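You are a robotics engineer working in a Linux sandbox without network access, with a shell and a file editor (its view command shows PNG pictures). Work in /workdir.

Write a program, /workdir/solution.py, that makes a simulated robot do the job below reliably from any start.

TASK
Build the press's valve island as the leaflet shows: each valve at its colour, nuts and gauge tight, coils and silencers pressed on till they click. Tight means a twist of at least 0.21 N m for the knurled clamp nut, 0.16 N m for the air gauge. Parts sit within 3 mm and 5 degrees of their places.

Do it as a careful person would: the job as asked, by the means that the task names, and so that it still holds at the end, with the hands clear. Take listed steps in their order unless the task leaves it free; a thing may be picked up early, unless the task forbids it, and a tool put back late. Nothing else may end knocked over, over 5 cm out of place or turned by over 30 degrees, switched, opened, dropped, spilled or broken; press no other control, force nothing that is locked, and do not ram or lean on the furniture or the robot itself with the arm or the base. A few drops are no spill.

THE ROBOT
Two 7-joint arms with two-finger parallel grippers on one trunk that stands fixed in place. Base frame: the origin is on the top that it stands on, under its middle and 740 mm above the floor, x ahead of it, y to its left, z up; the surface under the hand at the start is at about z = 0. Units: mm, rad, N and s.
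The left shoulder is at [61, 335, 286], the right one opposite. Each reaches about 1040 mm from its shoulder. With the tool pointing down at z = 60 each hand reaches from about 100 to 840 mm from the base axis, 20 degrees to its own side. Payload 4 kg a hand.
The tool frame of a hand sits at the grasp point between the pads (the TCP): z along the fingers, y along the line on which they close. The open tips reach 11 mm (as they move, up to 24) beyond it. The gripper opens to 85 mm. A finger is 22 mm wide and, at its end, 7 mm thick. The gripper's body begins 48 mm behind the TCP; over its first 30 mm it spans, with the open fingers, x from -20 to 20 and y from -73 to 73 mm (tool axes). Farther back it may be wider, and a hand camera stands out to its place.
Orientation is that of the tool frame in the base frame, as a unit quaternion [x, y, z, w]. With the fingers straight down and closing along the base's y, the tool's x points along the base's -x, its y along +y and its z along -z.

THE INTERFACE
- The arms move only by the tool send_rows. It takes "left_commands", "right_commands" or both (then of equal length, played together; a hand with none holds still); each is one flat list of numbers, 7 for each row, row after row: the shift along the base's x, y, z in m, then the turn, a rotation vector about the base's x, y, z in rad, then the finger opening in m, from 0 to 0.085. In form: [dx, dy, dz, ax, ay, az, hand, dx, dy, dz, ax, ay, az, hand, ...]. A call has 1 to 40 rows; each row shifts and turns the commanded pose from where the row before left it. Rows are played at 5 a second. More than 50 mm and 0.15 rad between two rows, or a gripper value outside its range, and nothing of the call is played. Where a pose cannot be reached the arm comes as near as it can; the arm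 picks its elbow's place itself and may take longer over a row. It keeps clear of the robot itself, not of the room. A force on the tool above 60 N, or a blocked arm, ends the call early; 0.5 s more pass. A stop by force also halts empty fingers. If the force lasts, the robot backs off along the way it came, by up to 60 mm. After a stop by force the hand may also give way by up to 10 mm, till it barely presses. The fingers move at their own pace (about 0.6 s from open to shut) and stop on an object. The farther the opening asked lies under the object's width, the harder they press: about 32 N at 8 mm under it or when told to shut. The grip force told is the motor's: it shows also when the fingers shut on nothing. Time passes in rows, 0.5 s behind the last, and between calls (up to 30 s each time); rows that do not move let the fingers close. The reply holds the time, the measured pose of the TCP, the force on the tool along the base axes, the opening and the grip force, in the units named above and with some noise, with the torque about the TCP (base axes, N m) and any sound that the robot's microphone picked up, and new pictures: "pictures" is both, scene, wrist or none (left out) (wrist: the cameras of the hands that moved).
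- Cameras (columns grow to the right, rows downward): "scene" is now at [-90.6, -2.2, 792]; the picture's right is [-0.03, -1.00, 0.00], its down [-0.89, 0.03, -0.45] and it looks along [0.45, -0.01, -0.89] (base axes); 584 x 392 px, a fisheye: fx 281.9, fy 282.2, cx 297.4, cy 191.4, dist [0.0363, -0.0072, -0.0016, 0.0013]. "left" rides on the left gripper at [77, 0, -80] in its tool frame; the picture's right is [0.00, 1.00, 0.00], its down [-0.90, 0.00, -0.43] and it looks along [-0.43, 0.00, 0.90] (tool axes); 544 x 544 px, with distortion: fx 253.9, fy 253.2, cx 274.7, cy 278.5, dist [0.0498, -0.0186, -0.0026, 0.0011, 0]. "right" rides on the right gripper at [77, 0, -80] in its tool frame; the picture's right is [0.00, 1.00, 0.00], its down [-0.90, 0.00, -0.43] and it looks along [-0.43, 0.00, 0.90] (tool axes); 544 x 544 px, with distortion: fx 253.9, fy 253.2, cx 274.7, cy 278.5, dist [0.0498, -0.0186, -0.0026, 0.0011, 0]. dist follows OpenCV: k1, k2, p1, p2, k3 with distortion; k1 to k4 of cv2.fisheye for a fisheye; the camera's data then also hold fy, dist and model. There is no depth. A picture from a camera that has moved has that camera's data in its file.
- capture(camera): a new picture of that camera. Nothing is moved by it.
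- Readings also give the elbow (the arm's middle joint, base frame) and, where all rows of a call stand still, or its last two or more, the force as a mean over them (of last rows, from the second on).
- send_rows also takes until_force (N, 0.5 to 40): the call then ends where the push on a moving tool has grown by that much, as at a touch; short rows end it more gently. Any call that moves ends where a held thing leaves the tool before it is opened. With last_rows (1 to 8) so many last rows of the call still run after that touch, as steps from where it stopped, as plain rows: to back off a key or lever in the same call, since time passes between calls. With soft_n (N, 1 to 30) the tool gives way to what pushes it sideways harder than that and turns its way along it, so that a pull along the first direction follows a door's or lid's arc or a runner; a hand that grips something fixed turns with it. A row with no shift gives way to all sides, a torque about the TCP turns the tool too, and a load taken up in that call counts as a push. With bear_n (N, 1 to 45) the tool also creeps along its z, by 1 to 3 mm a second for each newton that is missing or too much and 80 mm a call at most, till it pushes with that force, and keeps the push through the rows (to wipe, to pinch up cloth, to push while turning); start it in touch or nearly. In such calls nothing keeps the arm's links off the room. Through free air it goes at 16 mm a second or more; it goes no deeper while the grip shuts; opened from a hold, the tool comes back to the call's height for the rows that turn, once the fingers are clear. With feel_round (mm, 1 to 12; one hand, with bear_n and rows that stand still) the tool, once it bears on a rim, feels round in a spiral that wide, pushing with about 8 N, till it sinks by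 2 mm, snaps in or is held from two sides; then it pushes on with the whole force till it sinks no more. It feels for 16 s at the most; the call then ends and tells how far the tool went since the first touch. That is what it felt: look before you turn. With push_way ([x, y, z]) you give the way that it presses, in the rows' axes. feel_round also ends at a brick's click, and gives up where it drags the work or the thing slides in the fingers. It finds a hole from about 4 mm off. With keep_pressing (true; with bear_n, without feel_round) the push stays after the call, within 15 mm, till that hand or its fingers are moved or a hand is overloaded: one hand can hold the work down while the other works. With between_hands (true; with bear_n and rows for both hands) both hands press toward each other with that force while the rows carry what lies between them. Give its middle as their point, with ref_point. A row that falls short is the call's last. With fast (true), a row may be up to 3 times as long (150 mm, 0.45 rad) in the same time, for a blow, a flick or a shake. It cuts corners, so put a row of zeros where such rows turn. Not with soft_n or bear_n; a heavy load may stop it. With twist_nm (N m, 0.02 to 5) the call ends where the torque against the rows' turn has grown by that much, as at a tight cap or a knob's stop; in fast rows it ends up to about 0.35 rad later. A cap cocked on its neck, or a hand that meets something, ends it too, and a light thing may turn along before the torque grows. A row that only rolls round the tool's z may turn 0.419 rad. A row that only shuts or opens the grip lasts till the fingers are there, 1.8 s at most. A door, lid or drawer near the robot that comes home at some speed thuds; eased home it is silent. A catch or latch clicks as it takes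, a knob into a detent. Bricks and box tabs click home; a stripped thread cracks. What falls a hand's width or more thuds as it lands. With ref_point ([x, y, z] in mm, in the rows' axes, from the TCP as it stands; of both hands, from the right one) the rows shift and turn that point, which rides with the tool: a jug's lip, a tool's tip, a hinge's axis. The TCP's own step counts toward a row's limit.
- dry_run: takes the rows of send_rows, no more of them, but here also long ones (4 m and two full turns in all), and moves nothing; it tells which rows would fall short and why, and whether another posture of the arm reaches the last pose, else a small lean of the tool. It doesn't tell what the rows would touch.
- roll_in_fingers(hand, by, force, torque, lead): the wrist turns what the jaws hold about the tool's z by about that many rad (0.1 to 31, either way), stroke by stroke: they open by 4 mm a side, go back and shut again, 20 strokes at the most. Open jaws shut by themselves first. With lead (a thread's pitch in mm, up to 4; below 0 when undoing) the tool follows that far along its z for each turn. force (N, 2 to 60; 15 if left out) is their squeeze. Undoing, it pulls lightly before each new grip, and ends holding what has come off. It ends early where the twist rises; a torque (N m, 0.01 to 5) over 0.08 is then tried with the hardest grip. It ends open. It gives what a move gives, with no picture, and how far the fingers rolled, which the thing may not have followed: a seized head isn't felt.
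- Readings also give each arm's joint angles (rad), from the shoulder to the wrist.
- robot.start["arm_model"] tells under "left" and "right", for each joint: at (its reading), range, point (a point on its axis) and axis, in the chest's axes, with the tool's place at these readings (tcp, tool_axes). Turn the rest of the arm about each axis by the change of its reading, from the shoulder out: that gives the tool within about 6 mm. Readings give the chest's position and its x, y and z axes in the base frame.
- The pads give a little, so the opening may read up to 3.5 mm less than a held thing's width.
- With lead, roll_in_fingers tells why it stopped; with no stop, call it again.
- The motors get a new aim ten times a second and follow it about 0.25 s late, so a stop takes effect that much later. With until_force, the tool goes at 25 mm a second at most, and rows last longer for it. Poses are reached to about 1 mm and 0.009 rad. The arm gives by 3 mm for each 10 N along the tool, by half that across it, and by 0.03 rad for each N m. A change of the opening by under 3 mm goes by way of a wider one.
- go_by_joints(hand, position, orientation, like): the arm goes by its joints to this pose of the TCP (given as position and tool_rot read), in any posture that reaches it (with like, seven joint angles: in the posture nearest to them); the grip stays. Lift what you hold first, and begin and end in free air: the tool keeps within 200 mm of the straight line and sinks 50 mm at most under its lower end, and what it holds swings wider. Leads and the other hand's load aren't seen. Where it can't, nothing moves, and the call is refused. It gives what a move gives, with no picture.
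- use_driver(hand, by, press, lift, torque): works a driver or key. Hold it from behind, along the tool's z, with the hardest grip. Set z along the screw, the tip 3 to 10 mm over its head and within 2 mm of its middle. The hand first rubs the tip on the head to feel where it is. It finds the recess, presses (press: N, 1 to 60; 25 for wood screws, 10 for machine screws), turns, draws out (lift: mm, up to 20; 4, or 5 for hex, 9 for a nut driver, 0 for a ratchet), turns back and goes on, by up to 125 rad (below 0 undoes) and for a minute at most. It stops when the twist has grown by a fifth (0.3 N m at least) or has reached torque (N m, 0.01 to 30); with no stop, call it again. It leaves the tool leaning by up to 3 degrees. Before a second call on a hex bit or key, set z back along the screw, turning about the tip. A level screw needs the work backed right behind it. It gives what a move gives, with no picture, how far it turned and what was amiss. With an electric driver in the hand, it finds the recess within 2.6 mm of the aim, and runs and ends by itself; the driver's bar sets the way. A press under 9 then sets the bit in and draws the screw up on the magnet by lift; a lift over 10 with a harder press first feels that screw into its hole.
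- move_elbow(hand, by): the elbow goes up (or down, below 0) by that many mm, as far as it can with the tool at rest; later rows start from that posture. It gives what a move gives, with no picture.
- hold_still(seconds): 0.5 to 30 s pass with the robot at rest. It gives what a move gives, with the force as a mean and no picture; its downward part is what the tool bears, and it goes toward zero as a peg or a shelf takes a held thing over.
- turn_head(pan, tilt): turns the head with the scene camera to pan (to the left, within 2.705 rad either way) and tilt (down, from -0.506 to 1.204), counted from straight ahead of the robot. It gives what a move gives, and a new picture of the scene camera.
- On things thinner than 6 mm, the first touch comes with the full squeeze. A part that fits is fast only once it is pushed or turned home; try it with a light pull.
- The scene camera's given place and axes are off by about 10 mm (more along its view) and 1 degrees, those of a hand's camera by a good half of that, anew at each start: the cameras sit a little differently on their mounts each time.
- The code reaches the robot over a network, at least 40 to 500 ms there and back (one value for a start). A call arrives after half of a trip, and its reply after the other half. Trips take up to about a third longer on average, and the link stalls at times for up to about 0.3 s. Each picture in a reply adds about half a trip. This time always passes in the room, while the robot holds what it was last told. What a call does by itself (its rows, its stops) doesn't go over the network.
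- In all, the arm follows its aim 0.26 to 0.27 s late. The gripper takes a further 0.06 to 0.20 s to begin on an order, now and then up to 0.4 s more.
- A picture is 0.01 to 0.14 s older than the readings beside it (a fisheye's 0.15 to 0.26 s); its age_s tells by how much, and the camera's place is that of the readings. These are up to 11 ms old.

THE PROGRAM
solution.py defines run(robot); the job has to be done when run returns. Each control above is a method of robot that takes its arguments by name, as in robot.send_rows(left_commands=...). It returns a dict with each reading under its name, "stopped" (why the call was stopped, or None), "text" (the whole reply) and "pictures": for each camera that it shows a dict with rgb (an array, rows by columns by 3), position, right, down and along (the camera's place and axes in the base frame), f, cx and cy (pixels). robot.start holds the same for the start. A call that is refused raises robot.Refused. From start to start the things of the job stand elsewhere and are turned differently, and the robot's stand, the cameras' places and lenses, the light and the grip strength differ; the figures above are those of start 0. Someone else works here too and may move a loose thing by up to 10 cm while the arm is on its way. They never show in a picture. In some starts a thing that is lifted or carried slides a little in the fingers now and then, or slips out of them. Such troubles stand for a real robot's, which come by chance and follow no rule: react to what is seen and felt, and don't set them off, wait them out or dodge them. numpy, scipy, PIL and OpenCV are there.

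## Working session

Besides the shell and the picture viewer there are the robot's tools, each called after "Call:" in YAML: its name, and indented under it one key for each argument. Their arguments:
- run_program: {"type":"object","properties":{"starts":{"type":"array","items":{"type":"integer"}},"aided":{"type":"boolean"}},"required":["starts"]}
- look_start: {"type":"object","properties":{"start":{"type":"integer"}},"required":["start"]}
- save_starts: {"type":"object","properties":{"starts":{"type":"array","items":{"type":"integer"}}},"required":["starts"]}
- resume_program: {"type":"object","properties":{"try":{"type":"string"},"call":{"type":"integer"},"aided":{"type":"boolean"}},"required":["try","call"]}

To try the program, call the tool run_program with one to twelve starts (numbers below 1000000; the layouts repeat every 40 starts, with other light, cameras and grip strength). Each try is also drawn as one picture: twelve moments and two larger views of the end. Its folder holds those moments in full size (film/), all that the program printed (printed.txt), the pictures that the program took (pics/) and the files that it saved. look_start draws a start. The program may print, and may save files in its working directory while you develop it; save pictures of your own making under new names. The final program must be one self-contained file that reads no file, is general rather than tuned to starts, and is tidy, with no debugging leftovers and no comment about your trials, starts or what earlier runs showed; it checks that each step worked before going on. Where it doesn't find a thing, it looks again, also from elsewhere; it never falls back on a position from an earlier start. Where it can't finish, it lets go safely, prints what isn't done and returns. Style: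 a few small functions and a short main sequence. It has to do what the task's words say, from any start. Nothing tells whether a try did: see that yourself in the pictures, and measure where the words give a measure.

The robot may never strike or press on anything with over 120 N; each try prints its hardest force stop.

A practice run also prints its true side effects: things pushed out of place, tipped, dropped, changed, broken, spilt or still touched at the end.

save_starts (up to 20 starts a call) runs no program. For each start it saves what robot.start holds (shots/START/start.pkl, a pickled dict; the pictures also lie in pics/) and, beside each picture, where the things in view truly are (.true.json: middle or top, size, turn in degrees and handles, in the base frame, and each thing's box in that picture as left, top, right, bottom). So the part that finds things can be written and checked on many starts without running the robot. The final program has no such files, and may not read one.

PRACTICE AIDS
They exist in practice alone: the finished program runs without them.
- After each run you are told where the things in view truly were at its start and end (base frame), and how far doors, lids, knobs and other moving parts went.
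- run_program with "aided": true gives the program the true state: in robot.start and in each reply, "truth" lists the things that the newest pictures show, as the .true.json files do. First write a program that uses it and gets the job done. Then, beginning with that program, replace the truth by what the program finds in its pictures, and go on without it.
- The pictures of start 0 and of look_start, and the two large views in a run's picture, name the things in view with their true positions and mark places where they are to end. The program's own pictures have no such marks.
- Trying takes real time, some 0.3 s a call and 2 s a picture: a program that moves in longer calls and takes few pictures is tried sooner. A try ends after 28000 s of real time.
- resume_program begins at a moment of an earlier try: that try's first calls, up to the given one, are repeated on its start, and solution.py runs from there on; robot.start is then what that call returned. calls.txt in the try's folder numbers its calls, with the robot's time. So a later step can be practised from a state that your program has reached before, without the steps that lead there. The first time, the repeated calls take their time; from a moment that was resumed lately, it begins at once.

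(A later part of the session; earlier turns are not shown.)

```bash
cd /workdir && cat src/d_models.py src/e_see.py
```

```text
# ---------------------------------------------------------------- shapes of the things

YELLOW, RED, GREEN, BLUE, BLACK, WHITE, PALE, HOLE, GREY, SHINY, DARK, ANY = range(12)


@dataclass(eq=False)
class Solid:
    """A convex piece of one colour: a lower and an upper outline."""
    low: np.ndarray
    high: np.ndarray
    colour: int = GREY

    def __post_init__(self):
        self.corners = np.r_[self.low, self.high]
        self.middle = self.corners.mean(0)

    def skin(self, spacing):
        """Points all over the surface."""
        def between(a, b):
            return np.linspace(a, b, int(norm(a - b, axis=-1).max() / spacing) + 2).reshape(-1, 3)
        low, high = (between(r, np.roll(r, 1, 0)) for r in (self.low, self.high))
        points = np.r_[between(low, high), between(low, low.mean(0) + 0 * low), between(high, high.mean(0) + 0 * high)]
        return points[np.unique(np.round((points - self.middle) / spacing * 1.2), axis=0, return_index=True)[1]]


def prism(outline, z0, z1, colour, at):
    low, high = (np.c_[outline + at, np.full(len(outline), z)] for z in (z0, z1))
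    return Solid(low, high, colour)


def box(x, y, z0, z1, colour=GREY, at=(0, 0)):
    return prism(np.array([(-x, -y), (x, -y), (x, y), (-x, y)]) / 2, z0, z1, colour, at)


def rod(diameter, z0, z1, colour=GREY, at=(0, 0)):
    angles = np.arange(24) * pi / 12
    return prism(np.c_[np.cos(angles), np.sin(angles)] * diameter / 2, z0, z1, colour, at)


def spots(diameter, z, places, colour=HOLE):
    return [rod(diameter, z, z, colour, at) for at in places]


def fingertip(gap):
    """How far the fingertips reach beyond the TCP at this opening."""
    return np.sqrt(57.15 ** 2 - (gap / 2 - 4.9) ** 2) - 32


def finger_solids(gap):
    """The gripper as its own camera sees it, in the tool's frame."""
    tip, solids = fingertip(gap), [box(44, 76, -100, -52)]
    for side in (-1, 1):
        y = side * gap / 2
        solids += [box(24, 15, tip - 39, tip + 1, at=(0, y + side * 7)),
                   Solid(box(40, 72, -90, -90, at=(0, side * 40)).low,
                         box(36, 36, tip - 39, tip - 39, at=(0, y + side * 17)).low)]
    return solids


PLAY = 10.0


@cache
def hand_skin(width):
    """Points on the fingers, swept from this width to PLAY more, and points on the rest of the hand."""
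    tip, wide = fingertip(width), width + PLAY
    fingers = [box(22, PLAY / 2 + thick, tip - to, tip - since, at=(0, side * (width / 2 + PLAY / 4 + thick / 2)))
               for side in (-1, 1) for thick, since, to in ((7.5, 0, 6), (13, 6, 40))]
    body = [box(32, wide + 60, tip - 58, tip - 42), box(34, 132, -92, tip - 58), box(92, 76, -160, -85, at=(-9, 0)),
            box(96, 84, -175, -82, at=(48, 0)), rod(92, -340, -160)]
    return np.concatenate([s.skin(5) for s in fingers]), np.concatenate([s.skin(17) for s in body])


@dataclass(eq=False)
class Hold:
    """A way to pinch a thing: along which of its axes, at what height and over what width.

    The fingertips go at most deepest beyond a point that lies short of the thing's axis."""
    axis: str
    height: float
    width: float
    deepest: float = 12
    short: float = 0

    def __post_init__(self):
        closing = {"x": turned("z", pi / 2), "y": np.eye(4), "z": turned("x", pi / 2)}[self.axis]
        pads = [(0, depth) for depth in (12, 9, 6, 4, 3) if depth <= self.deepest] + [(-6, 5), (6, 5)]
        aside, depth, face, lean, flip = np.array([(*pad, *angles) for pad in pads for angles in product(
            np.arange(4) * pi / 2, radians(np.arange(-60, 61, 15)), (0, pi))]).T
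        tips = np.c_[aside - 11 * np.sin(lean), 0 * aside, 11 * abs(np.sin(lean)) - depth + self.short]
        self.grasps = (pose((0, 0, self.height)) @ closing @ turned("y", face) @ pose(tips) @ turned("y", lean)
                       @ DOWN @ turned("z", flip) @ pose((0, 0, -fingertip(self.width))))
        self.costs = 4 / depth + abs(aside) / 6 + abs(lean) / 2
        self.straight = (aside == 0) & (face == 0) & (abs(lean) < 0.01)


@dataclass(eq=False)
class Kind:
    """A sort of thing. Its frame: z up from its foot.

    tilts: how it can rest (degrees about x and y); toppling: tilts from which it falls onto its foot; folds: how
    often it looks the same in a full turn; even: it is the same upside down."""
    name: str
    solids: list
    tilts: tuple = ((0, 0),)
    folds: int = 1
    holds: tuple = ()
    stride: float = 15
    even: bool = False
    toppling: tuple = ()

    def __post_init__(self):
        self.corners = np.concatenate([s.corners for s in self.solids])
        self.colours = np.array([ANY] + [s.colour for s in self.solids])
        self.middle = (self.corners.min(0) + self.corners.max(0)) / 2
        self.half = self.corners.max(0) - self.middle
        self.radius = norm(self.corners - self.middle, axis=1).max()
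        self.ways = np.array([self.rested(pose(turn=radians((*tilt, 0))) @ pose(-self.middle))
                              for tilt in self.tilts + self.toppling])
        self.twins = turned("z", np.arange(self.folds) * 2 * pi / self.folds)
        self.flip = pose(self.middle) @ turned("x", pi) @ pose(-self.middle)
        if self.even:
            self.twins = np.r_[self.twins, self.twins @ self.flip]

    def twin(self, T, like):
        """Of the poses that leave the thing as it is at T, the one that is turned most like the other."""
        return max(T @ self.twins, key=lambda twin: np.sum(twin[:3, :3] * like[:3, :3]))

    def apart(self, a, b):
        """Distance and angle between two poses of the thing."""
        b = self.twin(b, a)
        angle = norm(step(a, b)[3:]) if self.folds < 24 else np.arccos(np.clip(a[:3, 2] @ b[:3, 2], -1, 1))
        return norm(apply(a - b, self.middle)), angle

    def tilt(self, T):
        return np.arccos(np.clip(abs(T[..., 2, 2]) if self.even else T[..., 2, 2], -1, 1))

    def rested(self, T, z=0.0):
        return raised(T, z - apply(T, self.corners)[:, 2].min())

    def rests(self):
        """The ways it can rest on the table, with its middle over the origin."""
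        for way in self.ways[:len(self.tilts)]:
            span = 360 if abs(way[2, 2]) < 0.99 and not self.even else 360 / self.folds
            yield from turned("z", radians(np.arange(0, span, self.stride))) @ way


def valve(name, colour):
    solids = [box(21.2, 55.2, 0, 11), box(21.2, 55.2, 11, 28, colour), rod(8.4, 28, 47.6, GREY, (0, 14))]
    tilts = ((0, 0), (0, 90), (0, -90), (90, 0), (-90, 0), (158, 0))
    return Kind(name + " valve", solids, tilts, 1, (Hold("y", 19, 56), Hold("x", 19, 22)))


def round_part(name, solids, *holds, tilts=(0, 90, 180)):
    return Kind(name, solids, tuple((0, tilt) for tilt in tilts), 24, holds)


PLATE_HOLES, STUD_HOLES = [(0, y) for y in range(-20, 21, 10)], ((-100, 0), (100, 0))
PLATE = Kind("throttle plate", [box(21.5, 55.5, 0, 12, YELLOW), *spots(5.2, 12.1, PLATE_HOLES),
                                *spots(5.2, -0.1, PLATE_HOLES)],
             ((0, 0), (0, 90), (90, 0)), 2,
             (Hold("y", 6, 56), Hold("x", 6, 22), Hold("z", 6, 12), Hold("y", 10.5, 56, 3)), even=True)
VALVES = {RED: valve("red", RED), GREEN: valve("green", GREEN), BLUE: valve("blue", BLUE),
          YELLOW: valve("yellow", YELLOW)}
BAR = Kind("clamp bar", [box(224, 18, 0, 10, BLACK), *spots(9, 10.1, STUD_HOLES, ANY),
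                         *spots(9, -0.1, STUD_HOLES, ANY)],
           ((0, 0), (90, 0)), 2, (Hold("y", 5, 18), Hold("z", 5, 10, 3, 6)), stride=4, even=True, toppling=((45, 0),))
NUT = round_part("clamp nut", [rod(16, 0, 4.4, YELLOW), rod(27.4, 4.4, 14, YELLOW), *spots(8.6, 14.1, [0]),
                               *spots(8.6, -0.1, [0])], Hold("y", 9, 28, 6), Hold("z", 7, 14))
COIL = round_part("coil", [rod(22, 0, 24, BLACK), rod(10.6, 24.1, 32, SHINY), *spots(8.6, 32.1, [0], BLACK)],
                  Hold("y", 16, 22), Hold("z", 16, 32))
SILENCER = round_part("silencer", [rod(7, 0, 13.5, BLACK), rod(15.5, 13.5, 19.5, BLACK), rod(15.5, 19.5, 46, PALE),
                                   rod(14, 47, 47, WHITE)], Hold("y", 33, 16), Hold("z", 23.5, 47))
GAUGE = round_part("air gauge", [rod(8, 0, 8, YELLOW), rod(15, 8, 15.9, YELLOW), rod(38, 16, 16, DARK),
                                 rod(39, 16, 35, BLACK), rod(36.4, 36.1, 36.1, WHITE)],
                   Hold("y", 27, 40, 6), Hold("z", 18, 36), tilts=(0, 45, 90, 180))
PARTS = [PLATE, *VALVES.values(), BAR, NUT, COIL, SILENCER, GAUGE]

RACK = Kind("rack", [box(37, 180, 0, 17.9), box(37, 180, 18, 18, WHITE)], folds=2, stride=5)
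RACK_HOLES = [(SILENCER, (0, 65, 4)), (SILENCER, (0, 15, 4)), (GAUGE, (0, -50, 10))]
LEAFLET = Kind("leaflet and the room behind it",
               [box(332 - 0.51 * z, 444, z, z + 15, at=(154 + 0.255 * z, 0)) for z in range(0, 270, 15)])
ROBOT = Kind("robot", [rod(104, 0, 150), *(box(90, 64, z, z + 50, at=(-25, 0)) for z in range(0, 800, 50)),
                       *(rod(96, z, z + 50, at=(60, y)) for y in (-330, 330) for z in range(0, 700, 50))])
STATIONS, STUDS = (60, 20, -20, -60), ((-14, 100), (-14, -100))
GAUGE_PORT, FITTINGS = (0, 154.7), ((25, -157.7), (-25, -157.7))
DECK = box(89, 358, TOP, TOP + 16)
FLANGE, SHADE = Kind("flange", [box(112, 420, 0, 6)]), Kind("the manifold's shade", [box(104, 374, 0, 0)])
MANIFOLD = Kind("manifold", [
    box(89, 358, 0, TOP, WHITE), box(14, 134, 10, 26, at=(52, 0)), rod(18, TOP, 44, at=GAUGE_PORT),
    *(rod(7, TOP, 96, at=at) for at in STUDS), *(rod(14, TOP, 50, at=at) for at in FITTINGS),
    *(rod(4, TOP, 55, at=at) for at in product((-20, 20), STATIONS))])


@dataclass(eq=False)
class Thing:
    kind: Kind
    T: np.ndarray
    quality: float = 1.0
    gain: float = 0.0
    shown: float = 1.0
    certain: bool = False

    @staticmethod
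    def best(things):
        return max(things, key=lambda thing: thing.merit, default=None)

    @property
    def merit(self):
        return self.gain * self.quality * (1.1 if self.kind.tilt(self.T) < 0.3 else 1)

    @property
    def middle(self):
        return apply(self.T, self.kind.middle)[0]

    def overlaps(self, other):
        return self.contains(other.middle) or other.contains(self.middle)

    def contains(self, point):
        margin = (4, 4, 20 if self.kind is RACK else 4)
        return (abs(apply(inv(self.T), point) - self.kind.middle) < self.kind.half + margin).all()


# ---------------------------------------------------------------- recognising things

BENCH = ((-370, -670), (470, 670))
GRAIN = 1.75


def paint(canvas, solids, T, view, project=None):
    """Fills each solid's outline with its number, the far ones first."""
    eye = (inv(T) @ view.T)[2, 3]
    for number, solid in sorted(enumerate(solids, 1), key=lambda s: -abs(s[1].middle[2] - eye)):
        pixels = (project or view.project)(apply(T, solid.corners))
        cv2.fillConvexPoly(canvas, cv2.convexHull(np.int32(16 * np.clip(pixels, -3e4, 3e4))), number, shift=4)
    return canvas


def silhouette(view, solids, T, margin):
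    canvas = paint(np.zeros(view.grey.shape, np.uint8), solids, T, view)
    return cv2.dilate(canvas, np.ones((2 * margin + 1,) * 2)) > 0


def on_bench(manifold, points, margin=0):
    local = apply(inv(manifold), points)[..., :2]
    return ((local > np.add(BENCH[0], margin)) & (local < np.subtract(BENCH[1], margin))).all(-1)


def bare_table(view, free):
    """The colour that the empty table would have at each pixel."""
    small, free = view.rgb[2::4, 2::4].clip(1), free[2::4, 2::4]
    table = np.median(small[free] if free.sum() > 200 else small, axis=0 if free.sum() > 200 else (0, 1)) + 0 * small
    for sigma in (14, 9, 6):
        ratio = np.log(small / table)
        alike = np.float32(free & (abs(ratio.mean(2)) < 0.22) & (np.ptp(ratio, axis=2) < 0.12))[..., None]
        sums = cv2.GaussianBlur(np.dstack([small * alike, alike]), (0, 0), sigma)
        table = (sums[..., :3] + 0.02 * table) / (sums[..., 3:] + 0.02)
    return cv2.resize(table, view.grey.shape[::-1])


def filled(image, radius):
    """The image without its dark spots up to this radius; dark strips stay."""
    lines = [cv2.line(np.zeros((2 * radius + 1,) * 2, np.uint8), np.int32(radius - end), np.int32(radius + end), 1)
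             for end in np.round(radius * turned("z", np.arange(8) * pi / 8)[:, :2, 0])]
    return np.min([cv2.morphologyEx(image, cv2.MORPH_CLOSE, line) for line in lines], axis=0).clip(0.05)


def read_colours(view, manifold, fixtures):
    """Adds to a view how much each pixel looks like each colour (-1 to 1), judged against the table's grey."""
    pixels = grid(*map(np.arange, view.grey.shape))[..., ::-1]
    view.hidden = np.zeros(view.grey.shape, bool)
    if view.hand is not None:
        view.hidden = silhouette(view, finger_solids(view.gap), view.hand, 2)
    view.free = on_bench(manifold, view.ground(pixels)) & ~view.hidden
    for thing in fixtures:
        below = [solid for solid in thing.kind.solids if solid.middle[2] < view.T[2, 3] + 50]
        view.free &= ~silhouette(view, below, thing.T, 2)
    view.tone = view.rgb / bare_table(view, view.free)
    r, g, b = np.moveaxis(cv2.GaussianBlur(view.tone, (0, 0), 0.6), 2, 0)

    def excess(more, less):
        return (more - less) / (more + less + 0.25)

    hues = np.dstack([np.minimum(excess(g, b) - 0.15, excess(r, b) - 0.2), excess(r, 1.4 * np.maximum(g, b)) - 0.1,
                      excess(g, np.maximum(r, b)) - 0.13, excess(b, np.maximum(r, g)) - 0.13]) / 0.08
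    hues[..., RED] = np.minimum(hues[..., RED], -hues[..., YELLOW])
    plain, level = -hues.max(2), (r + g + b) / 3
    greys = np.dstack([(0.68 - level) / 0.14, (level - 1.17) / 0.17, (level - 1.03).clip(-0.05) / 0.25, 0 * level])
    greys = np.minimum(greys, plain[..., None])
    glaring = np.minimum((0.92 * g - b) / (0.08 * g + 1e-3), (250 - view.rgb[..., 2]) / 15).clip(0)
    yellow = np.where(view.rgb[..., :2].min(2) > 245, np.maximum(hues[..., YELLOW], glaring), hues[..., YELLOW])
    holes = (0.82 - level / filled(level, int(7 * view.K[0, 0] / max(view.T[2, 3], 110)))) / 0.12
    hues[..., YELLOW] = np.minimum(yellow, -holes)
    dark = greys[..., [0, 3]].max(2)
    view.colours = np.dstack([hues, greys[..., :3], holes, greys[..., [3, 2]], dark, 0 * level]).clip(-1, 1)
    view.colours[view.hidden] = 0
    return view


def in_shade(view):
    """For looking at what is right under the hand, where white is no brighter than the table."""
    plain = -view.colours[..., :BLACK].max(2, keepdims=True) / 2
    view.colours[..., [WHITE, PALE]] = np.maximum(view.colours[..., [WHITE, PALE]], plain)
    return view


def outline(view, kind, T):
    """Points on the edges that the thing would show, their outward directions, and the colours in and outside."""
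    labels = paint(np.zeros(view.grey.shape, np.uint8), kind.solids, T, view)
    found = []
    for number, solid in enumerate(kind.solids, 1):
        corners = view.project(apply(T, solid.corners))
        ring = cv2.convexHull(np.float32(corners), returnPoints=False)[:, 0]
        ring = np.r_[ring, ring[0]]
        sides = np.diff(corners[ring], axis=0)
        run = np.r_[0, np.cumsum(norm(sides, axis=1))]
        at = np.arange(0.5, run[-1], max(2, run[-1] / 200))
        points = np.stack([np.interp(at, run, c) for c in solid.corners[ring].T], 1)
        normals = sides[np.searchsorted(run, at) - 1] @ [[0, -1], [1, 0]]
        found.append(np.c_[points, normals / norm(normals, axis=1, keepdims=True), np.full(len(at), number)])
    found = np.concatenate(found)
    pixels = view.project(apply(T, found[:, :3]))
    framed = ((pixels > 4) & (pixels < np.subtract(labels.shape[::-1], 5))).all(1)
    found, pixels = found[framed], pixels[framed]
    inner, outer = (tuple(np.int32(np.round(pixels + d * found[:, 3:5])).T[::-1]) for d in (-0.7, 1.8))
    colours = kind.colours[np.c_[labels[inner], labels[outer]]]
    telling = (labels[inner] == found[:, 5]) & (colours[:, 0] != colours[:, 1])
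    keep = telling & ~view.hidden[outer] & ~view.hidden[inner]
    return found[keep, :3], found[keep, 3:5], colours[keep], keep.sum() / max(telling.sum() + (~framed).sum(), 1)


def edge_strength(view, pixels, normals, colours, offsets):
    """Along each normal, how clearly an edge between the two colours lies at each offset (0 to 1)."""
    def across(image, half):
        return (lookup(image, pixels[:, None] + normals[:, None] * (offsets[:, None] + half))
                - lookup(image, pixels[:, None] + normals[:, None] * (offsets[:, None] - half)))

    slope = norm(across(view.tone, 0.7), axis=2)
    peak = cv2.dilate(slope, np.ones((1, 7))) + 1e-6
    change = np.take_along_axis(across(view.colours, 1.6), colours[:, None], 2)
    fitting = (change[..., 1] - change[..., 0]).clip(0, 1)
    return (slope / peak) ** 4 * peak ** 2 / (peak ** 2 + 0.15 ** 2) * (0.3 + 0.7 * fitting)


def refine(view, kind, start, freedom, frame, reach):
    """Moves a pose till the thing's edges lie on the picture's.

    freedom: how far it may be off (mm, rad), along and about the frame's axes."""
    if kind.folds == 24:
        freedom = freedom * np.r_[1, 1, 1, 1 - (start[:3, 2] @ frame[:3, :3]) ** 2]
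    offsets = np.arange(-reach - 2, reach + 2.1, 0.5)
    x = np.zeros(6)

    def moved(x):
        return frame @ pose(x[..., :3] * freedom[:3], x[..., 3:] * freedom[3:]) @ inv(frame) @ start

    for spread in np.geomspace(0.7 * reach, 0.9, 4):
        points, normals, colours, _ = outline(view, kind, moved(x))
        if len(points) < 8:
            break
        pixels = view.project(apply(moved(x), points))
        slopes = ((view.project(apply(moved(x + 0.01 * np.eye(6)), points)) - pixels) * normals).sum(2).T / 0.01
        strength, change = edge_strength(view, pixels, normals, colours, offsets) ** 2, np.zeros(6)
        for _ in range(6):
            pull = strength * np.exp(-0.5 * ((offsets - (slopes @ change)[:, None]) / spread) ** 2)
            total = pull.sum(1) + 1e-9
            weighted = slopes.T * total / (total + 0.3) / spread ** 2
            change = np.linalg.solve(weighted @ slopes + np.eye(6), weighted @ (pull @ offsets / total) - x)
        x += change
    return moved(x)


def judge(view, kind, T):
    """The thing at this pose, with how well the picture agrees (0 to 1) and how much of it that explains (mm2)."""
    points, normals, colours, shown = outline(view, kind, T)
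    coloured = (colours.min(1) < GREY) & (colours[:, 0] != SHINY)
    if coloured.sum() < 8:
        return Thing(kind, T, 0.0, shown=0.0)
    edges = edge_strength(view, view.project(apply(T, points)), normals, colours, np.arange(-2.5, 2.6, 0.5))
    edges = np.minimum(edges[:, 3:8].max(1) / 0.35, 1)
    labels = paint(np.zeros(view.grey.shape, np.uint8), kind.solids, T, view)
    rows, columns = np.nonzero((labels > 0) & ~view.hidden)
    expected = kind.colours[labels[rows, columns]]
    agree = view.colours[rows, columns, expected]
    mm = norm(apply(T, kind.middle)[0] - view.T[:3, 3]) / view.K[0, 0]
    gain = agree.sum() * mm ** 2 + 8 * mm * (2 * edges - 1).sum()
    quality = edges[coloured].mean() * np.clip(0.5 + agree.sum() / max((expected < GREY).sum(), 1), 0, 1)
    return Thing(kind, T, quality, gain, shown)


def examine(view, kind, T, freedom, frame=None, reach=4.0):
    frame = pose(apply(T, kind.middle)[0]) if frame is None else frame
    return judge(view, kind, refine(view, kind, T, freedom, frame, reach))


ON_TABLE, PROPPED = np.array([[6, 6, 0, 0, 0, 0.3], [6, 6, 0.5, 0.4, 0.4, 0.3]])


class Plan:
    """A view's colours laid out on a level plane, as if seen from above."""

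    def __init__(self, view, mask, z=0.0):
        self.view, self.mask, self.z, self.reach = view, mask, z, 1.05 * view.T[2, 3]
        self.corner = view.T[:2, 3] - self.reach
        points = level_grid(*(c + np.arange(0, 2 * self.reach, GRAIN) for c in self.corner), z)
        self.colours = view.sample(view.colours, points) * self.covers(points)[..., None]

    def covers(self, points):
        pixels = self.view.project(points)
        framed = ((pixels > 1) & (pixels < np.subtract(self.mask.shape[::-1], 2))).all(-1)
        near = norm(points[..., :2] - self.view.T[:2, 3], axis=-1) < self.reach
        return framed & near & (lookup(np.uint8(self.mask), pixels) > 0)

    def shows(self, thing):
        return thing.shown > 0.7 and self.covers(thing.middle[None, None]).all()

    def project(self, points):
        eye = self.view.T[:3, 3]
        flat = eye + (points - eye) * (eye[2] - self.z) / np.maximum(eye[2] - points[:, 2:], 20)
        return (flat[:, :2] - self.corner)[:, ::-1] / GRAIN

    def patches(self, colours):
        """Colour, middle and length of each patch of these colours, the largest first."""
        found = []
        for colour in colours:
            mask = np.uint8(cv2.GaussianBlur(self.colours[..., colour], (0, 0), 1.0) > 0.25)
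            _, _, stats, middles = cv2.connectedComponentsWithStats(mask)
            for (*_, width, height, area), middle in zip(stats[1:], middles[1:]):
                if 50 < area * GRAIN ** 2 < 14000:
                    found.append((area, colour, self.corner + middle[::-1] * GRAIN, GRAIN * np.hypot(width, height)))
        return [patch[1:] for patch in sorted(found, key=lambda patch: -patch[0])]

    def slide(self, kind, T, reach):
        """Score and pose of the thing where, shifted by up to reach, it covers its colours best."""
        pixels = self.project(apply(T, kind.corners))
        low, margin = np.int32(pixels.min(0)), int(reach / GRAIN)
        size = np.minimum(np.int32(pixels.max(0)) + 2 - low, 250)
        shape = paint(np.zeros(size[::-1], np.uint8), kind.solids, T, self.view, lambda p: self.project(p) - low)
        shift = np.float32([[1, 0, margin - low[0]], [0, 1, margin - low[1]]])
        used = np.unique(kind.colours)[:-1]
        window = cv2.warpAffine(self.colours, shift, size + 2 * margin, flags=cv2.INTER_NEAREST)[..., used]
        scores = cv2.matchTemplate(window, np.float32(kind.colours[shape][..., None] == used), cv2.TM_CCORR)
        best = np.unravel_index(scores.argmax(), scores.shape)
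        return scores.max(), pose((*(np.array(best) - margin) * GRAIN, 0)) @ T

    def explain(self, kinds, at, length):
        """The thing that best explains the patch at this place."""
        guesses = []
        for kind in kinds:
            for rest in kind.rests():
                T = pose((*at, self.z)) @ rest
                T[:2, 3] += at - self.corner - self.project(apply(T, kind.middle))[0, ::-1] * GRAIN
                score, T = self.slide(kind, T, min(12 + abs(length / 2 - kind.radius), 70))
                guesses.append((score * (1.3 if kind.tilt(T) < 0.3 else 1), T, kind))
        tried = []
        for score, T, kind in sorted(guesses, key=lambda guess: -guess[0]):
            if score <= 0 or len(tried) == 9:
                break
            alike = [other for k, other in tried if k is kind]
            if len(alike) < 6 and all(kind.apart(other, T)[1] > radians(50) for other in alike):
                tried.append((kind, T))
        best = Thing.best(examine(self.view, kind, T, ON_TABLE) for kind, T in tried)
        if best and 0.4 < best.quality < 0.8:
            tilted = [(kind, kind.rested(examine(self.view, kind, T, PROPPED, reach=10).T, self.z)) for kind, T in tried]
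            leaning = Thing.best(examine(self.view, kind, T, PROPPED, reach=6) for kind, T in tilted)
            return leaning if leaning.quality > 0.8 and leaning.merit > 1.4 * best.merit else best
        return best

    def erase(self, thing, colours=slice(None)):
        shape = paint(np.zeros(self.colours.shape[:2], np.uint8), thing.kind.solids, thing.T, self.view, self.project)
        taken = cv2.dilate(shape, np.ones((5, 5))) > 0
        self.colours[taken, colours] = np.minimum(self.colours[taken, colours], 0)

    def things(self, kinds):
        """All things of these kinds that the plan shows."""
        found, tried, colours = [], [], {c for kind in kinds for c in kind.colours if c < PALE}
        while True:
            patches = [(colour, at, length) for colour, at, length in self.patches(colours)
                       if not any(colour == c and norm(at - p) < 5 for c, p in tried)]
            if not patches or len(tried) > 60:
                return found
            colour, at, length = patches[0]
            tried.append((colour, at))
            thing = self.explain([k for k in kinds if colour in k.colours and length > 0.4 * k.radius], at, length)
            if thing and thing.quality > 0.55 and thing.gain > 0:
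                found += [thing] if self.shows(thing) else []
                self.erase(thing)


def in_rack(view, rack):
    """The parts that stand in the rack's holes."""
    around, options = level_grid(np.arange(-14, 15), np.arange(-14, 15), 0), []
    for T in rack.T @ RACK.twins:
        score, parts = 0, []
        for kind, foot in RACK_HOLES:
            patch = view.sample(view.grey, apply(T, around + (*foot[:2], 18)))
            empty = best_match(patch, norm(around[2:-2, 2:-2], axis=-1).clip(3.5, 5.5))[0]
            part = examine(view, kind, T @ pose(foot), ON_TABLE / 8)
            score += 1 if empty > 0.8 else part.quality
            if empty <= 0.8 and part.quality > (0.65 if kind is GAUGE else 0.35):
                parts.append(part)
        options.append((score, parts))
    return max(options, key=lambda option: option[0])[1]
```

```bash
cd /workdir && cat src/f_arm.py src/g_bench.py
```

```text
# ---------------------------------------------------------------- the arms

UPPER_ARM, FOREARM, HAND = 421.0, 314.0, 309.0
MAST = np.array([-25.0, 0])
CRUISE = 125.0


class Arm:
    def __init__(self, robot, name):
        self.robot, self.name, self.side = robot, name, 1 if name == "left" else -1
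        self.shoulder = np.array([60, 330 * self.side, 286.0])
        self.parking = pose((176, 650 * self.side, 340), (0, 0, self.side * 2.8)) @ DOWN
        self.mount, self.opening, self.width, self.held = np.zeros(6), 85.0, 75.0, None
        self.note(robot.start)
        self.goal = self.T

    def note(self, reply):
        self.gap, self.stopped = reply[self.name + "_finger_gap"], reply["stopped"] or ""
        self.T = pose(reply[self.name + "_position"], Rotation.from_quat(reply[self.name + "_tool_rot"]).as_rotvec())
        self.clicked = bool(re.search("heard.*(snap|click)", reply["text"]))

    def call(self, control, **arguments):
        try:
            reply = getattr(self.robot, control)(**arguments)
        except self.robot.Refused as refusal:
            raise Blocked(f"the robot refused: {refusal}") from None
        self.note(reply)
        if self.held and self.gap < self.width - 5:
            self.held = None
            raise Lost("it slipped out of the fingers", self.T[:3, 3])
        return reply

    def send(self, steps, **options):
        rows = np.c_[np.array(steps) * [1e-3, 1e-3, 1e-3, 1, 1, 1], np.full(len(steps), self.opening / 1000)]
        return self.call("send_rows", **{self.name + "_commands": rows.ravel().tolist()}, **options)

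    def stay(self, rows=2, **options):
        return self.send(np.zeros((rows, 6)), **options)

    def set_fingers(self, opening):
        if opening != self.opening:
            self.opening = opening
            self.stay(3)

    def open(self, width):
        """Opens the fingers enough for a thing of this width."""
        self.held, self.width = None, width
        self.set_fingers(width + PLAY)

    def grip(self, thing):
        """Closes the fingers on a thing, whose pose is given in the tool's frame."""
        self.set_fingers(max(self.width - 10, 0))
        if abs(self.gap - self.width) > 3.5:
            raise Blocked("the fingers did not close on it")
        self.held = thing

    def rise(self):
        if not self.held:
            self.open(self.width)
        goal = hovering(self.T, self.skin())
        if goal[2, 3] > self.T[2, 3] + 5 and self.shift(goal):
            raise Blocked("the hand is held back")

    def let_go(self):
        self.open(self.width)
        if lean(self.T) > 0.1:
            self.shift(self.T @ pose((0, 0, -15)), 8)
        self.rise()

    def screw(self, axis, lead, torque, depth, spare=0.0):
        """Screws what is between the fingers down by depth (up, if negative), and on by up to spare mm.

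        Ends early where it takes the torque, and tells whether it did."""
        self.held, top, sense, gone = None, self.T[2, 3], np.sign(depth + spare), 0.0
        while (angle := (abs(depth + spare) - gone) / lead * 2 * pi) > 1:
            reply = self.call("roll_in_fingers", hand=self.name, by=float(sense * min(angle, 10)), force=15,
                              torque=torque if sense > 0 else 3 * torque, lead=float(sense * lead))
            self.opening, rolled = self.gap, abs(reply["fingers rolled"])
            gone += rolled * lead / (2 * pi)
            if self.stopped or rolled < 0.5:
                return "torque asked for" in self.stopped
            yaw = np.arctan2(-self.T[0, 1], self.T[1, 1])
            self.settle(pose((*axis, top - sense * min(gone, abs(depth))), (0, 0, yaw)) @ DOWN, 1.2, until_force=5)
        return False

    def tug(self):
        """Pulls lightly on the held thing. Tells whether it is fast."""
        start = self.T
        fast = self.shift(raised(start, 4), 0.5, until_force=4)
        self.shift(start, 1.0)
        return fast

    def look(self):
        picture = self.stay(pictures="wrist")["pictures"][self.name]
        return View(picture, self.T, self.gap, self.mount)

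    def shift(self, goal, stride=30.0, **options):
        """Moves in a straight line, so many mm a row. Tells whether a touch ended the move."""
        way = step(self.T, goal)
        rows = int(max(norm(way[:3]) / stride, norm(way[3:]) / 0.12)) + 1
        for done in range(0, rows, 40):
            self.send([way / rows] * min(40, rows - done), **options)
            if "force" in self.stopped or "blocked" in self.stopped:
                return True
        return False

    def settle(self, goal, within=0.7, **options):
        """Moves till the readings agree with the goal."""
        for attempt in range(5):
            miss = norm(step(self.T, goal) * (1, 1, 0.7, 100, 100, 100))
            if miss < within * (1 + attempt / 4):
                return
            if self.shift(goal, **options):
                raise Blocked("the hand met something")
        if miss > within + 3:
            raise Blocked("the hand does not get there")

    def joints(self, T):
        """Joint angles for these poses with the elbow up (signs of the left arm)."""
        wrist = T[..., :3, 3] - HAND * T[..., :3, 2] - self.shoulder
        span = np.clip(norm(wrist, axis=-1), 120, UPPER_ARM + FOREARM - 0.1)
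        bearing = np.arctan2(wrist[..., 1], wrist[..., 0])
        lift = (np.arctan2(norm(wrist[..., :2], axis=-1), wrist[..., 2])
                - np.arccos((UPPER_ARM ** 2 + span ** 2 - FOREARM ** 2) / (2 * UPPER_ARM * span)))
        elbow = np.arccos((span ** 2 - UPPER_ARM ** 2 - FOREARM ** 2) / (2 * UPPER_ARM * FOREARM))
        R = turned("y", -lift - elbow) @ turned("z", -bearing) @ T
        way = np.where(R[..., 0, 2] < 0, -1, 1)
        return np.stack([-bearing, lift, 0 * lift, elbow, np.arctan2(way * R[..., 1, 2], way * R[..., 0, 2]),
                         way * np.arccos(R[..., 2, 2].clip(-1, 1)),
                         np.arctan2(-way * R[..., 2, 1], way * R[..., 2, 0])], -1)

    def tool(self, q):
        """The poses that these joint angles give."""
        return (pose(self.shoulder) @ turned("z", -q[..., 0]) @ turned("y", q[..., 1]) @ pose((0, 0, UPPER_ARM))
                @ turned("y", q[..., 3]) @ pose((0, 0, FOREARM)) @ turned("z", q[..., 4]) @ turned("y", q[..., 5])
                @ turned("z", q[..., 6] + pi) @ pose((0, 0, HAND)))

    def strain(self, low, high):
        """How hard it is to work between these lower and upper poses; infinite where out of reach."""
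        both = np.stack([low, high])
        q, wrist = self.joints(both), (both[..., :3, 3] - HAND * both[..., :3, 2] - self.shoulder)[..., :2]
        mast = MAST - self.shoulder[:2]
        passing = norm(wrist * np.clip(wrist @ mast / (wrist ** 2).sum(-1), 0, 1)[..., None] - mast, axis=-1)
        room = np.stack([(2.5 - q[..., 3]) / 0.15, (q[..., 3] - 0.3) / 0.4, (1.99 - abs(q[..., 5])) / 0.2,
                         (2.95 - abs(q[..., 6])) / 0.4, (passing - 80) / 40, (2.6 - abs(q[..., 0])) / 0.3,
                         (0.9 - abs(q - q[::-1]).max(-1)) / 0.3]).min(1)
        return np.where(room.min(0) > 0, ((1 - room.clip(0, 1)) ** 2).sum(0) + 0.3 * abs(q[0, ..., 4]), np.inf)

    def effort(self, T):
        """How far the joints have to turn to reach these poses."""
        return abs(self.joints(T) - self.joints(self.T)).max(-1)

    def swing(self, start, q, halvings=2):
        """Goes from the first joint angles to the second, in shorter steps where the robot finds no way."""
        T, like = self.tool(q), q * np.resize([self.side, 1], 7)
        try:
            self.call("go_by_joints", hand=self.name, position=T[:3, 3].tolist(), like=like.tolist(),
                      orientation=Rotation.from_matrix(T[:3, :3]).as_quat().tolist())
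        except Blocked:
            if not halvings:
                raise
            self.swing(start, (start + q) / 2, halvings - 1)
            self.swing((start + q) / 2, q, halvings - 1)
        if norm(self.T[:3, 3] - T[:3, 3]) > 15:
            raise Blocked("the arm stopped on its way")

    def skin(self):
        """Points on the fingers and what they hold, and points on the rest of the hand."""
        fingers, body = hand_skin(self.width)
        if self.held:
            fingers = np.r_[fingers, *(apply(self.held.T, solid.skin(6)) for solid in self.held.kind.solids)]
        return fingers, body


def lifted(T, skin, height):
    """These poses, raised where needed till the hand's lowest point is at this height."""
    lowest = (np.float32(T[..., 2, :3]) @ np.float32(np.concatenate(skin).T)).min(-1) + T[..., 2, 3]
    return pose(np.multiply.outer(np.maximum(height - lowest, 0), (0, 0, 1))) @ T


def hovering(T, skin):
    """These poses, raised till they pass over all that stands on the manifold."""
    return lifted(T, skin, CRUISE)


def lean(T):
    return np.arccos(np.clip(-T[..., 2, 2], -1, 1))


def awkwardness(T):
    return np.where(lean(T) < radians(61), lean(T) + 1.5 * lean(T) ** 2, np.inf)


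# ---------------------------------------------------------------- what is on the bench, and moving about over it

class Relief:
    """Height maps of the things (1 mm a cell), widened by growing margins."""
    CORNER, SIZE = np.array([-400, -950]), (1400, 1900)

    def __init__(self, things):
        heights, self.maps = np.zeros(self.SIZE, np.int16), []
        pieces = [apply(thing.T, solid.corners) for thing in things for solid in thing.kind.solids]
        for corners in sorted(pieces, key=lambda corners: max(corners[:, 2])):
            cells = cv2.convexHull(np.int32(corners[:, :2] - self.CORNER)[:, ::-1].copy())
            cv2.fillConvexPoly(heights, cells, round(max(corners[:, 2])))
        for margin in range(1, 23):
            heights = cv2.dilate(heights, cv2.getStructuringElement(margin % 2, (3, 3)))
            if margin in (2, 6, 12, 22):
                self.maps.append(heights)

    def cells(self, points):
        return np.ravel_multi_index(tuple(np.int32(points[..., k] - self.CORNER[k]) for k in (0, 1)), self.SIZE, "clip")

    def crowding(self, T, skin):
        """How near the hand comes to things on its way down to these poses; infinite where it would touch."""
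        cost = np.zeros(len(T))
        for points, maps in zip(skin, (self.maps, self.maps[1:])):
            points = apply(np.float32(T), np.float32(points))
            cells, under = self.cells(points), points[..., 2] - 1.4
            for heights, price in zip(maps, (np.inf, 0.8, 0.3)):
                cost = np.maximum(cost, np.where((heights.take(cells) > under).any(-1), price, 0))
        return cost

    def room(self, points):
        """The distance from these points to the nearest thing."""
        return cv2.distanceTransform(np.uint8(self.maps[0] == 0), cv2.DIST_L2, 3).take(self.cells(points))


STANCES = (pose(turn=grid(*[radians([-30, -15, 0, 15, 30])] * 2, (0,))) @ YAWS @ DOWN).reshape(-1, 4, 4)
FOLDING = np.array([0, 1, 0, 1, 1, 1, 0])


class Bench:
    def __init__(self, robot):
        self.robot, self.arms = robot, [Arm(robot, "left"), Arm(robot, "right")]
        self.arm, self.manifold, self.leaflet, self.rack = self.arms[0], None, None, None
        self.loose, self.fitted, self.shunned = [], [], []
        self.lost, self.missing, self.trouble, self.searches = None, [], None, 0

    @contextmanager
    def trying(self):
        """Notes what goes wrong in a step, so that the next try can do better."""
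        try:
            yield
        except Failed as why:
            self.trouble = why
            if isinstance(why, Blocked):
                self.shunned.append((self.arm, self.arm.goal))
            if isinstance(why, Lost):
                self.lost = why.near

    @property
    def fixtures(self):
        leaflet = pose(self.manifold[:3, 3]) @ self.leaflet
        return [Thing(MANIFOLD, self.manifold), Thing(LEAFLET, leaflet), Thing(ROBOT, np.eye(4)), *self.fitted]

    def over_manifold(self, point, margin=0):
        return (abs(apply(inv(self.manifold), point)[0, :2]) < DECK.corners[:, :2].max(0) + margin).all()

    def known(self, kind):
        return [thing for thing in self.loose if thing.kind is kind]

    def relief(self, without=None):
        things = [Thing(FLANGE, self.manifold), *self.fixtures, *self.loose, self.rack]
        return Relief([thing for thing in things if thing and thing is not without])

    def failures(self, arm, T):
        """How often this arm has failed at about these poses."""
        return sum((norm((T - bad)[..., :2, 3], axis=-1) < 30) & (norm((T - bad)[..., :3, :3], axis=(-1, -2)) < 0.5)
                   for by, bad in self.shunned if by is arm)

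    def rate(self, T, skin, relief):
        """For each arm, the cost of working at each of these poses; infinite where it cannot."""
        costs, fit = np.full((2, *T.shape[:-2]), np.inf), awkwardness(T) < np.inf
        crowding = relief.crowding(T[fit], skin)
        fit[fit] = crowding < np.inf
        low, high = T[fit], hovering(T[fit], skin)
        for arm, cost in zip(self.arms, costs if len(low) else ()):
            cost[fit] = (crowding[crowding < np.inf] + arm.strain(low, high) + awkwardness(low)
                         + 0.08 * arm.effort(high) + 0.3 * (arm is not self.arm) + 5 * self.failures(arm, low))
        return costs

    def easiest(self, T, skin, relief, arms, extra=0):
        """The one of these arms and the one of these poses that cost least."""
        costs = (self.rate(T, skin, relief) + extra)[[self.arms.index(arm) for arm in arms]]
        if costs.min() == np.inf:
            raise Failed("no hand can get there")
        arm, best = np.unravel_index(costs.argmin(), costs.shape)
        return arms[arm], T[best]

    def use(self, arm):
        if arm is not self.arm:
            self.travel(self.arm.parking)
            self.arm = arm

    def travel(self, goal):
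        """Takes the hand to the goal, folding the arm in on the way where it would touch something."""
        arm, relief = self.arm, self.relief()
        arm.goal = goal
        start, end, tucked = arm.joints(np.array([arm.T, goal, arm.parking]))
        if abs(end - start).max() < 0.2:
            return arm.settle(goal, 1.5)
        for first, last in sorted(product((0, 0.3, 0.6, 1), repeat=2), key=sum):
            stops = [start, start + first * FOLDING * (tucked - start), end + last * FOLDING * (tucked - end), end]
            legs = [(a, b) for a, b in pairwise(stops) if abs(a - b).max() > 1e-6]
            path = raised(arm.tool(np.concatenate([np.linspace(*leg, 40) for leg in legs])), -8)
            crowding = relief.crowding(path, arm.skin())
            crowding = crowding.clip(np.clip(crowding[-1], 0.3, 0.8))
            if (crowding[1:] <= crowding[:-1]).all():
                break
        else:
            raise Blocked("there is no clear way")
        for a, b in legs:
            for leg in pairwise(np.linspace(a, b, int(abs(a - b)[0] / 1.2) + 2)):
                arm.swing(*leg)

    def aim_camera(self, target, distance, ray=(-0.12, 0), side=None, arm=None):
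        """Brings a camera to see the target along this ray (tool axes), if possible from this side of the hand."""
        T, skin = STANCES.copy(), hand_skin(75)
        T[:, :3, 3] = target - T[:, :3, :3] @ (CAMERA + distance * np.array([*ray, 1]))
        extra = 0 if side is None else -2 * T[:, :2, 0] @ side
        arm, T = self.easiest(hovering(T, skin), skin, self.relief(), [arm] if arm else self.arms, extra)
        self.use(arm)
        arm.open(75)
        self.travel(T)

    def look(self):
        return read_colours(self.arm.look(), self.manifold, self.fixtures)

    def deck(self, view):
        """The plan of the manifold's top, as far as no part is fitted there."""
        mask = silhouette(view, [DECK], self.manifold, 0) & ~view.hidden
        for thing in self.fitted:
            mask &= ~silhouette(view, thing.kind.solids, thing.T, 2)
        return Plan(view, mask, TOP)

    def observe(self):
        """Takes a picture and brings the list of loose things up to date. Returns those that it shows."""
        view = self.look()
        plan, deck = Plan(view, view.free), self.deck(view)
        plan.erase(Thing(SHADE, self.manifold), BLACK)
        if self.rack is None:
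            racks = [rack for rack in Plan(view, view.free).things([RACK]) if rack.quality > 0.7 and rack.shown > 0.9]
            self.rack = racks[0] if racks else None
        seen, racked, unseen = [], [], []
        if self.rack:
            plan.erase(self.rack)
            rack = examine(view, RACK, self.rack.T, ON_TABLE / 3)
            self.rack = rack if rack.shown > 0.6 and rack.quality > 0.7 else self.rack
            racked = [part for part in in_rack(view, self.rack) if plan.shows(part)]
        for old in self.loose:
            new = replace(examine(view, old.kind, old.T, ON_TABLE), certain=old.certain)
            under = plan if apply(old.T, old.kind.corners)[:, 2].min() < 20 else deck
            if not under.shows(new) and min(new.quality, new.shown) < 0.8:
                unseen.append(old)
            elif new.quality > 0.55 and not (self.rack and self.rack.overlaps(new)):
                seen.append(new)
            elif old.quality > 0.4 and new.gain > -200:
                old.quality /= 2
                unseen.append(old)
        for thing in seen + racked:
            if thing in racked or thing.certain or norm((thing.middle - self.arm.T[:3, 3])[:2]) > 60:
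                plan.erase(thing)
        seen += [thing for thing in plan.things(PARTS) if not (self.rack and self.rack.overlaps(thing))]
        seen += [thing for thing in deck.things(self.missing) if thing.quality > 0.65
                 and self.over_manifold(thing.middle) and not any(map(thing.overlaps, self.fitted))]
        self.loose = []
        for thing in racked + sorted(seen + unseen, key=lambda thing: -thing.merit):
            if not any(map(thing.overlaps, self.loose)):
                self.loose.append(thing)
        return [thing for thing in self.loose if thing not in unseen]
```

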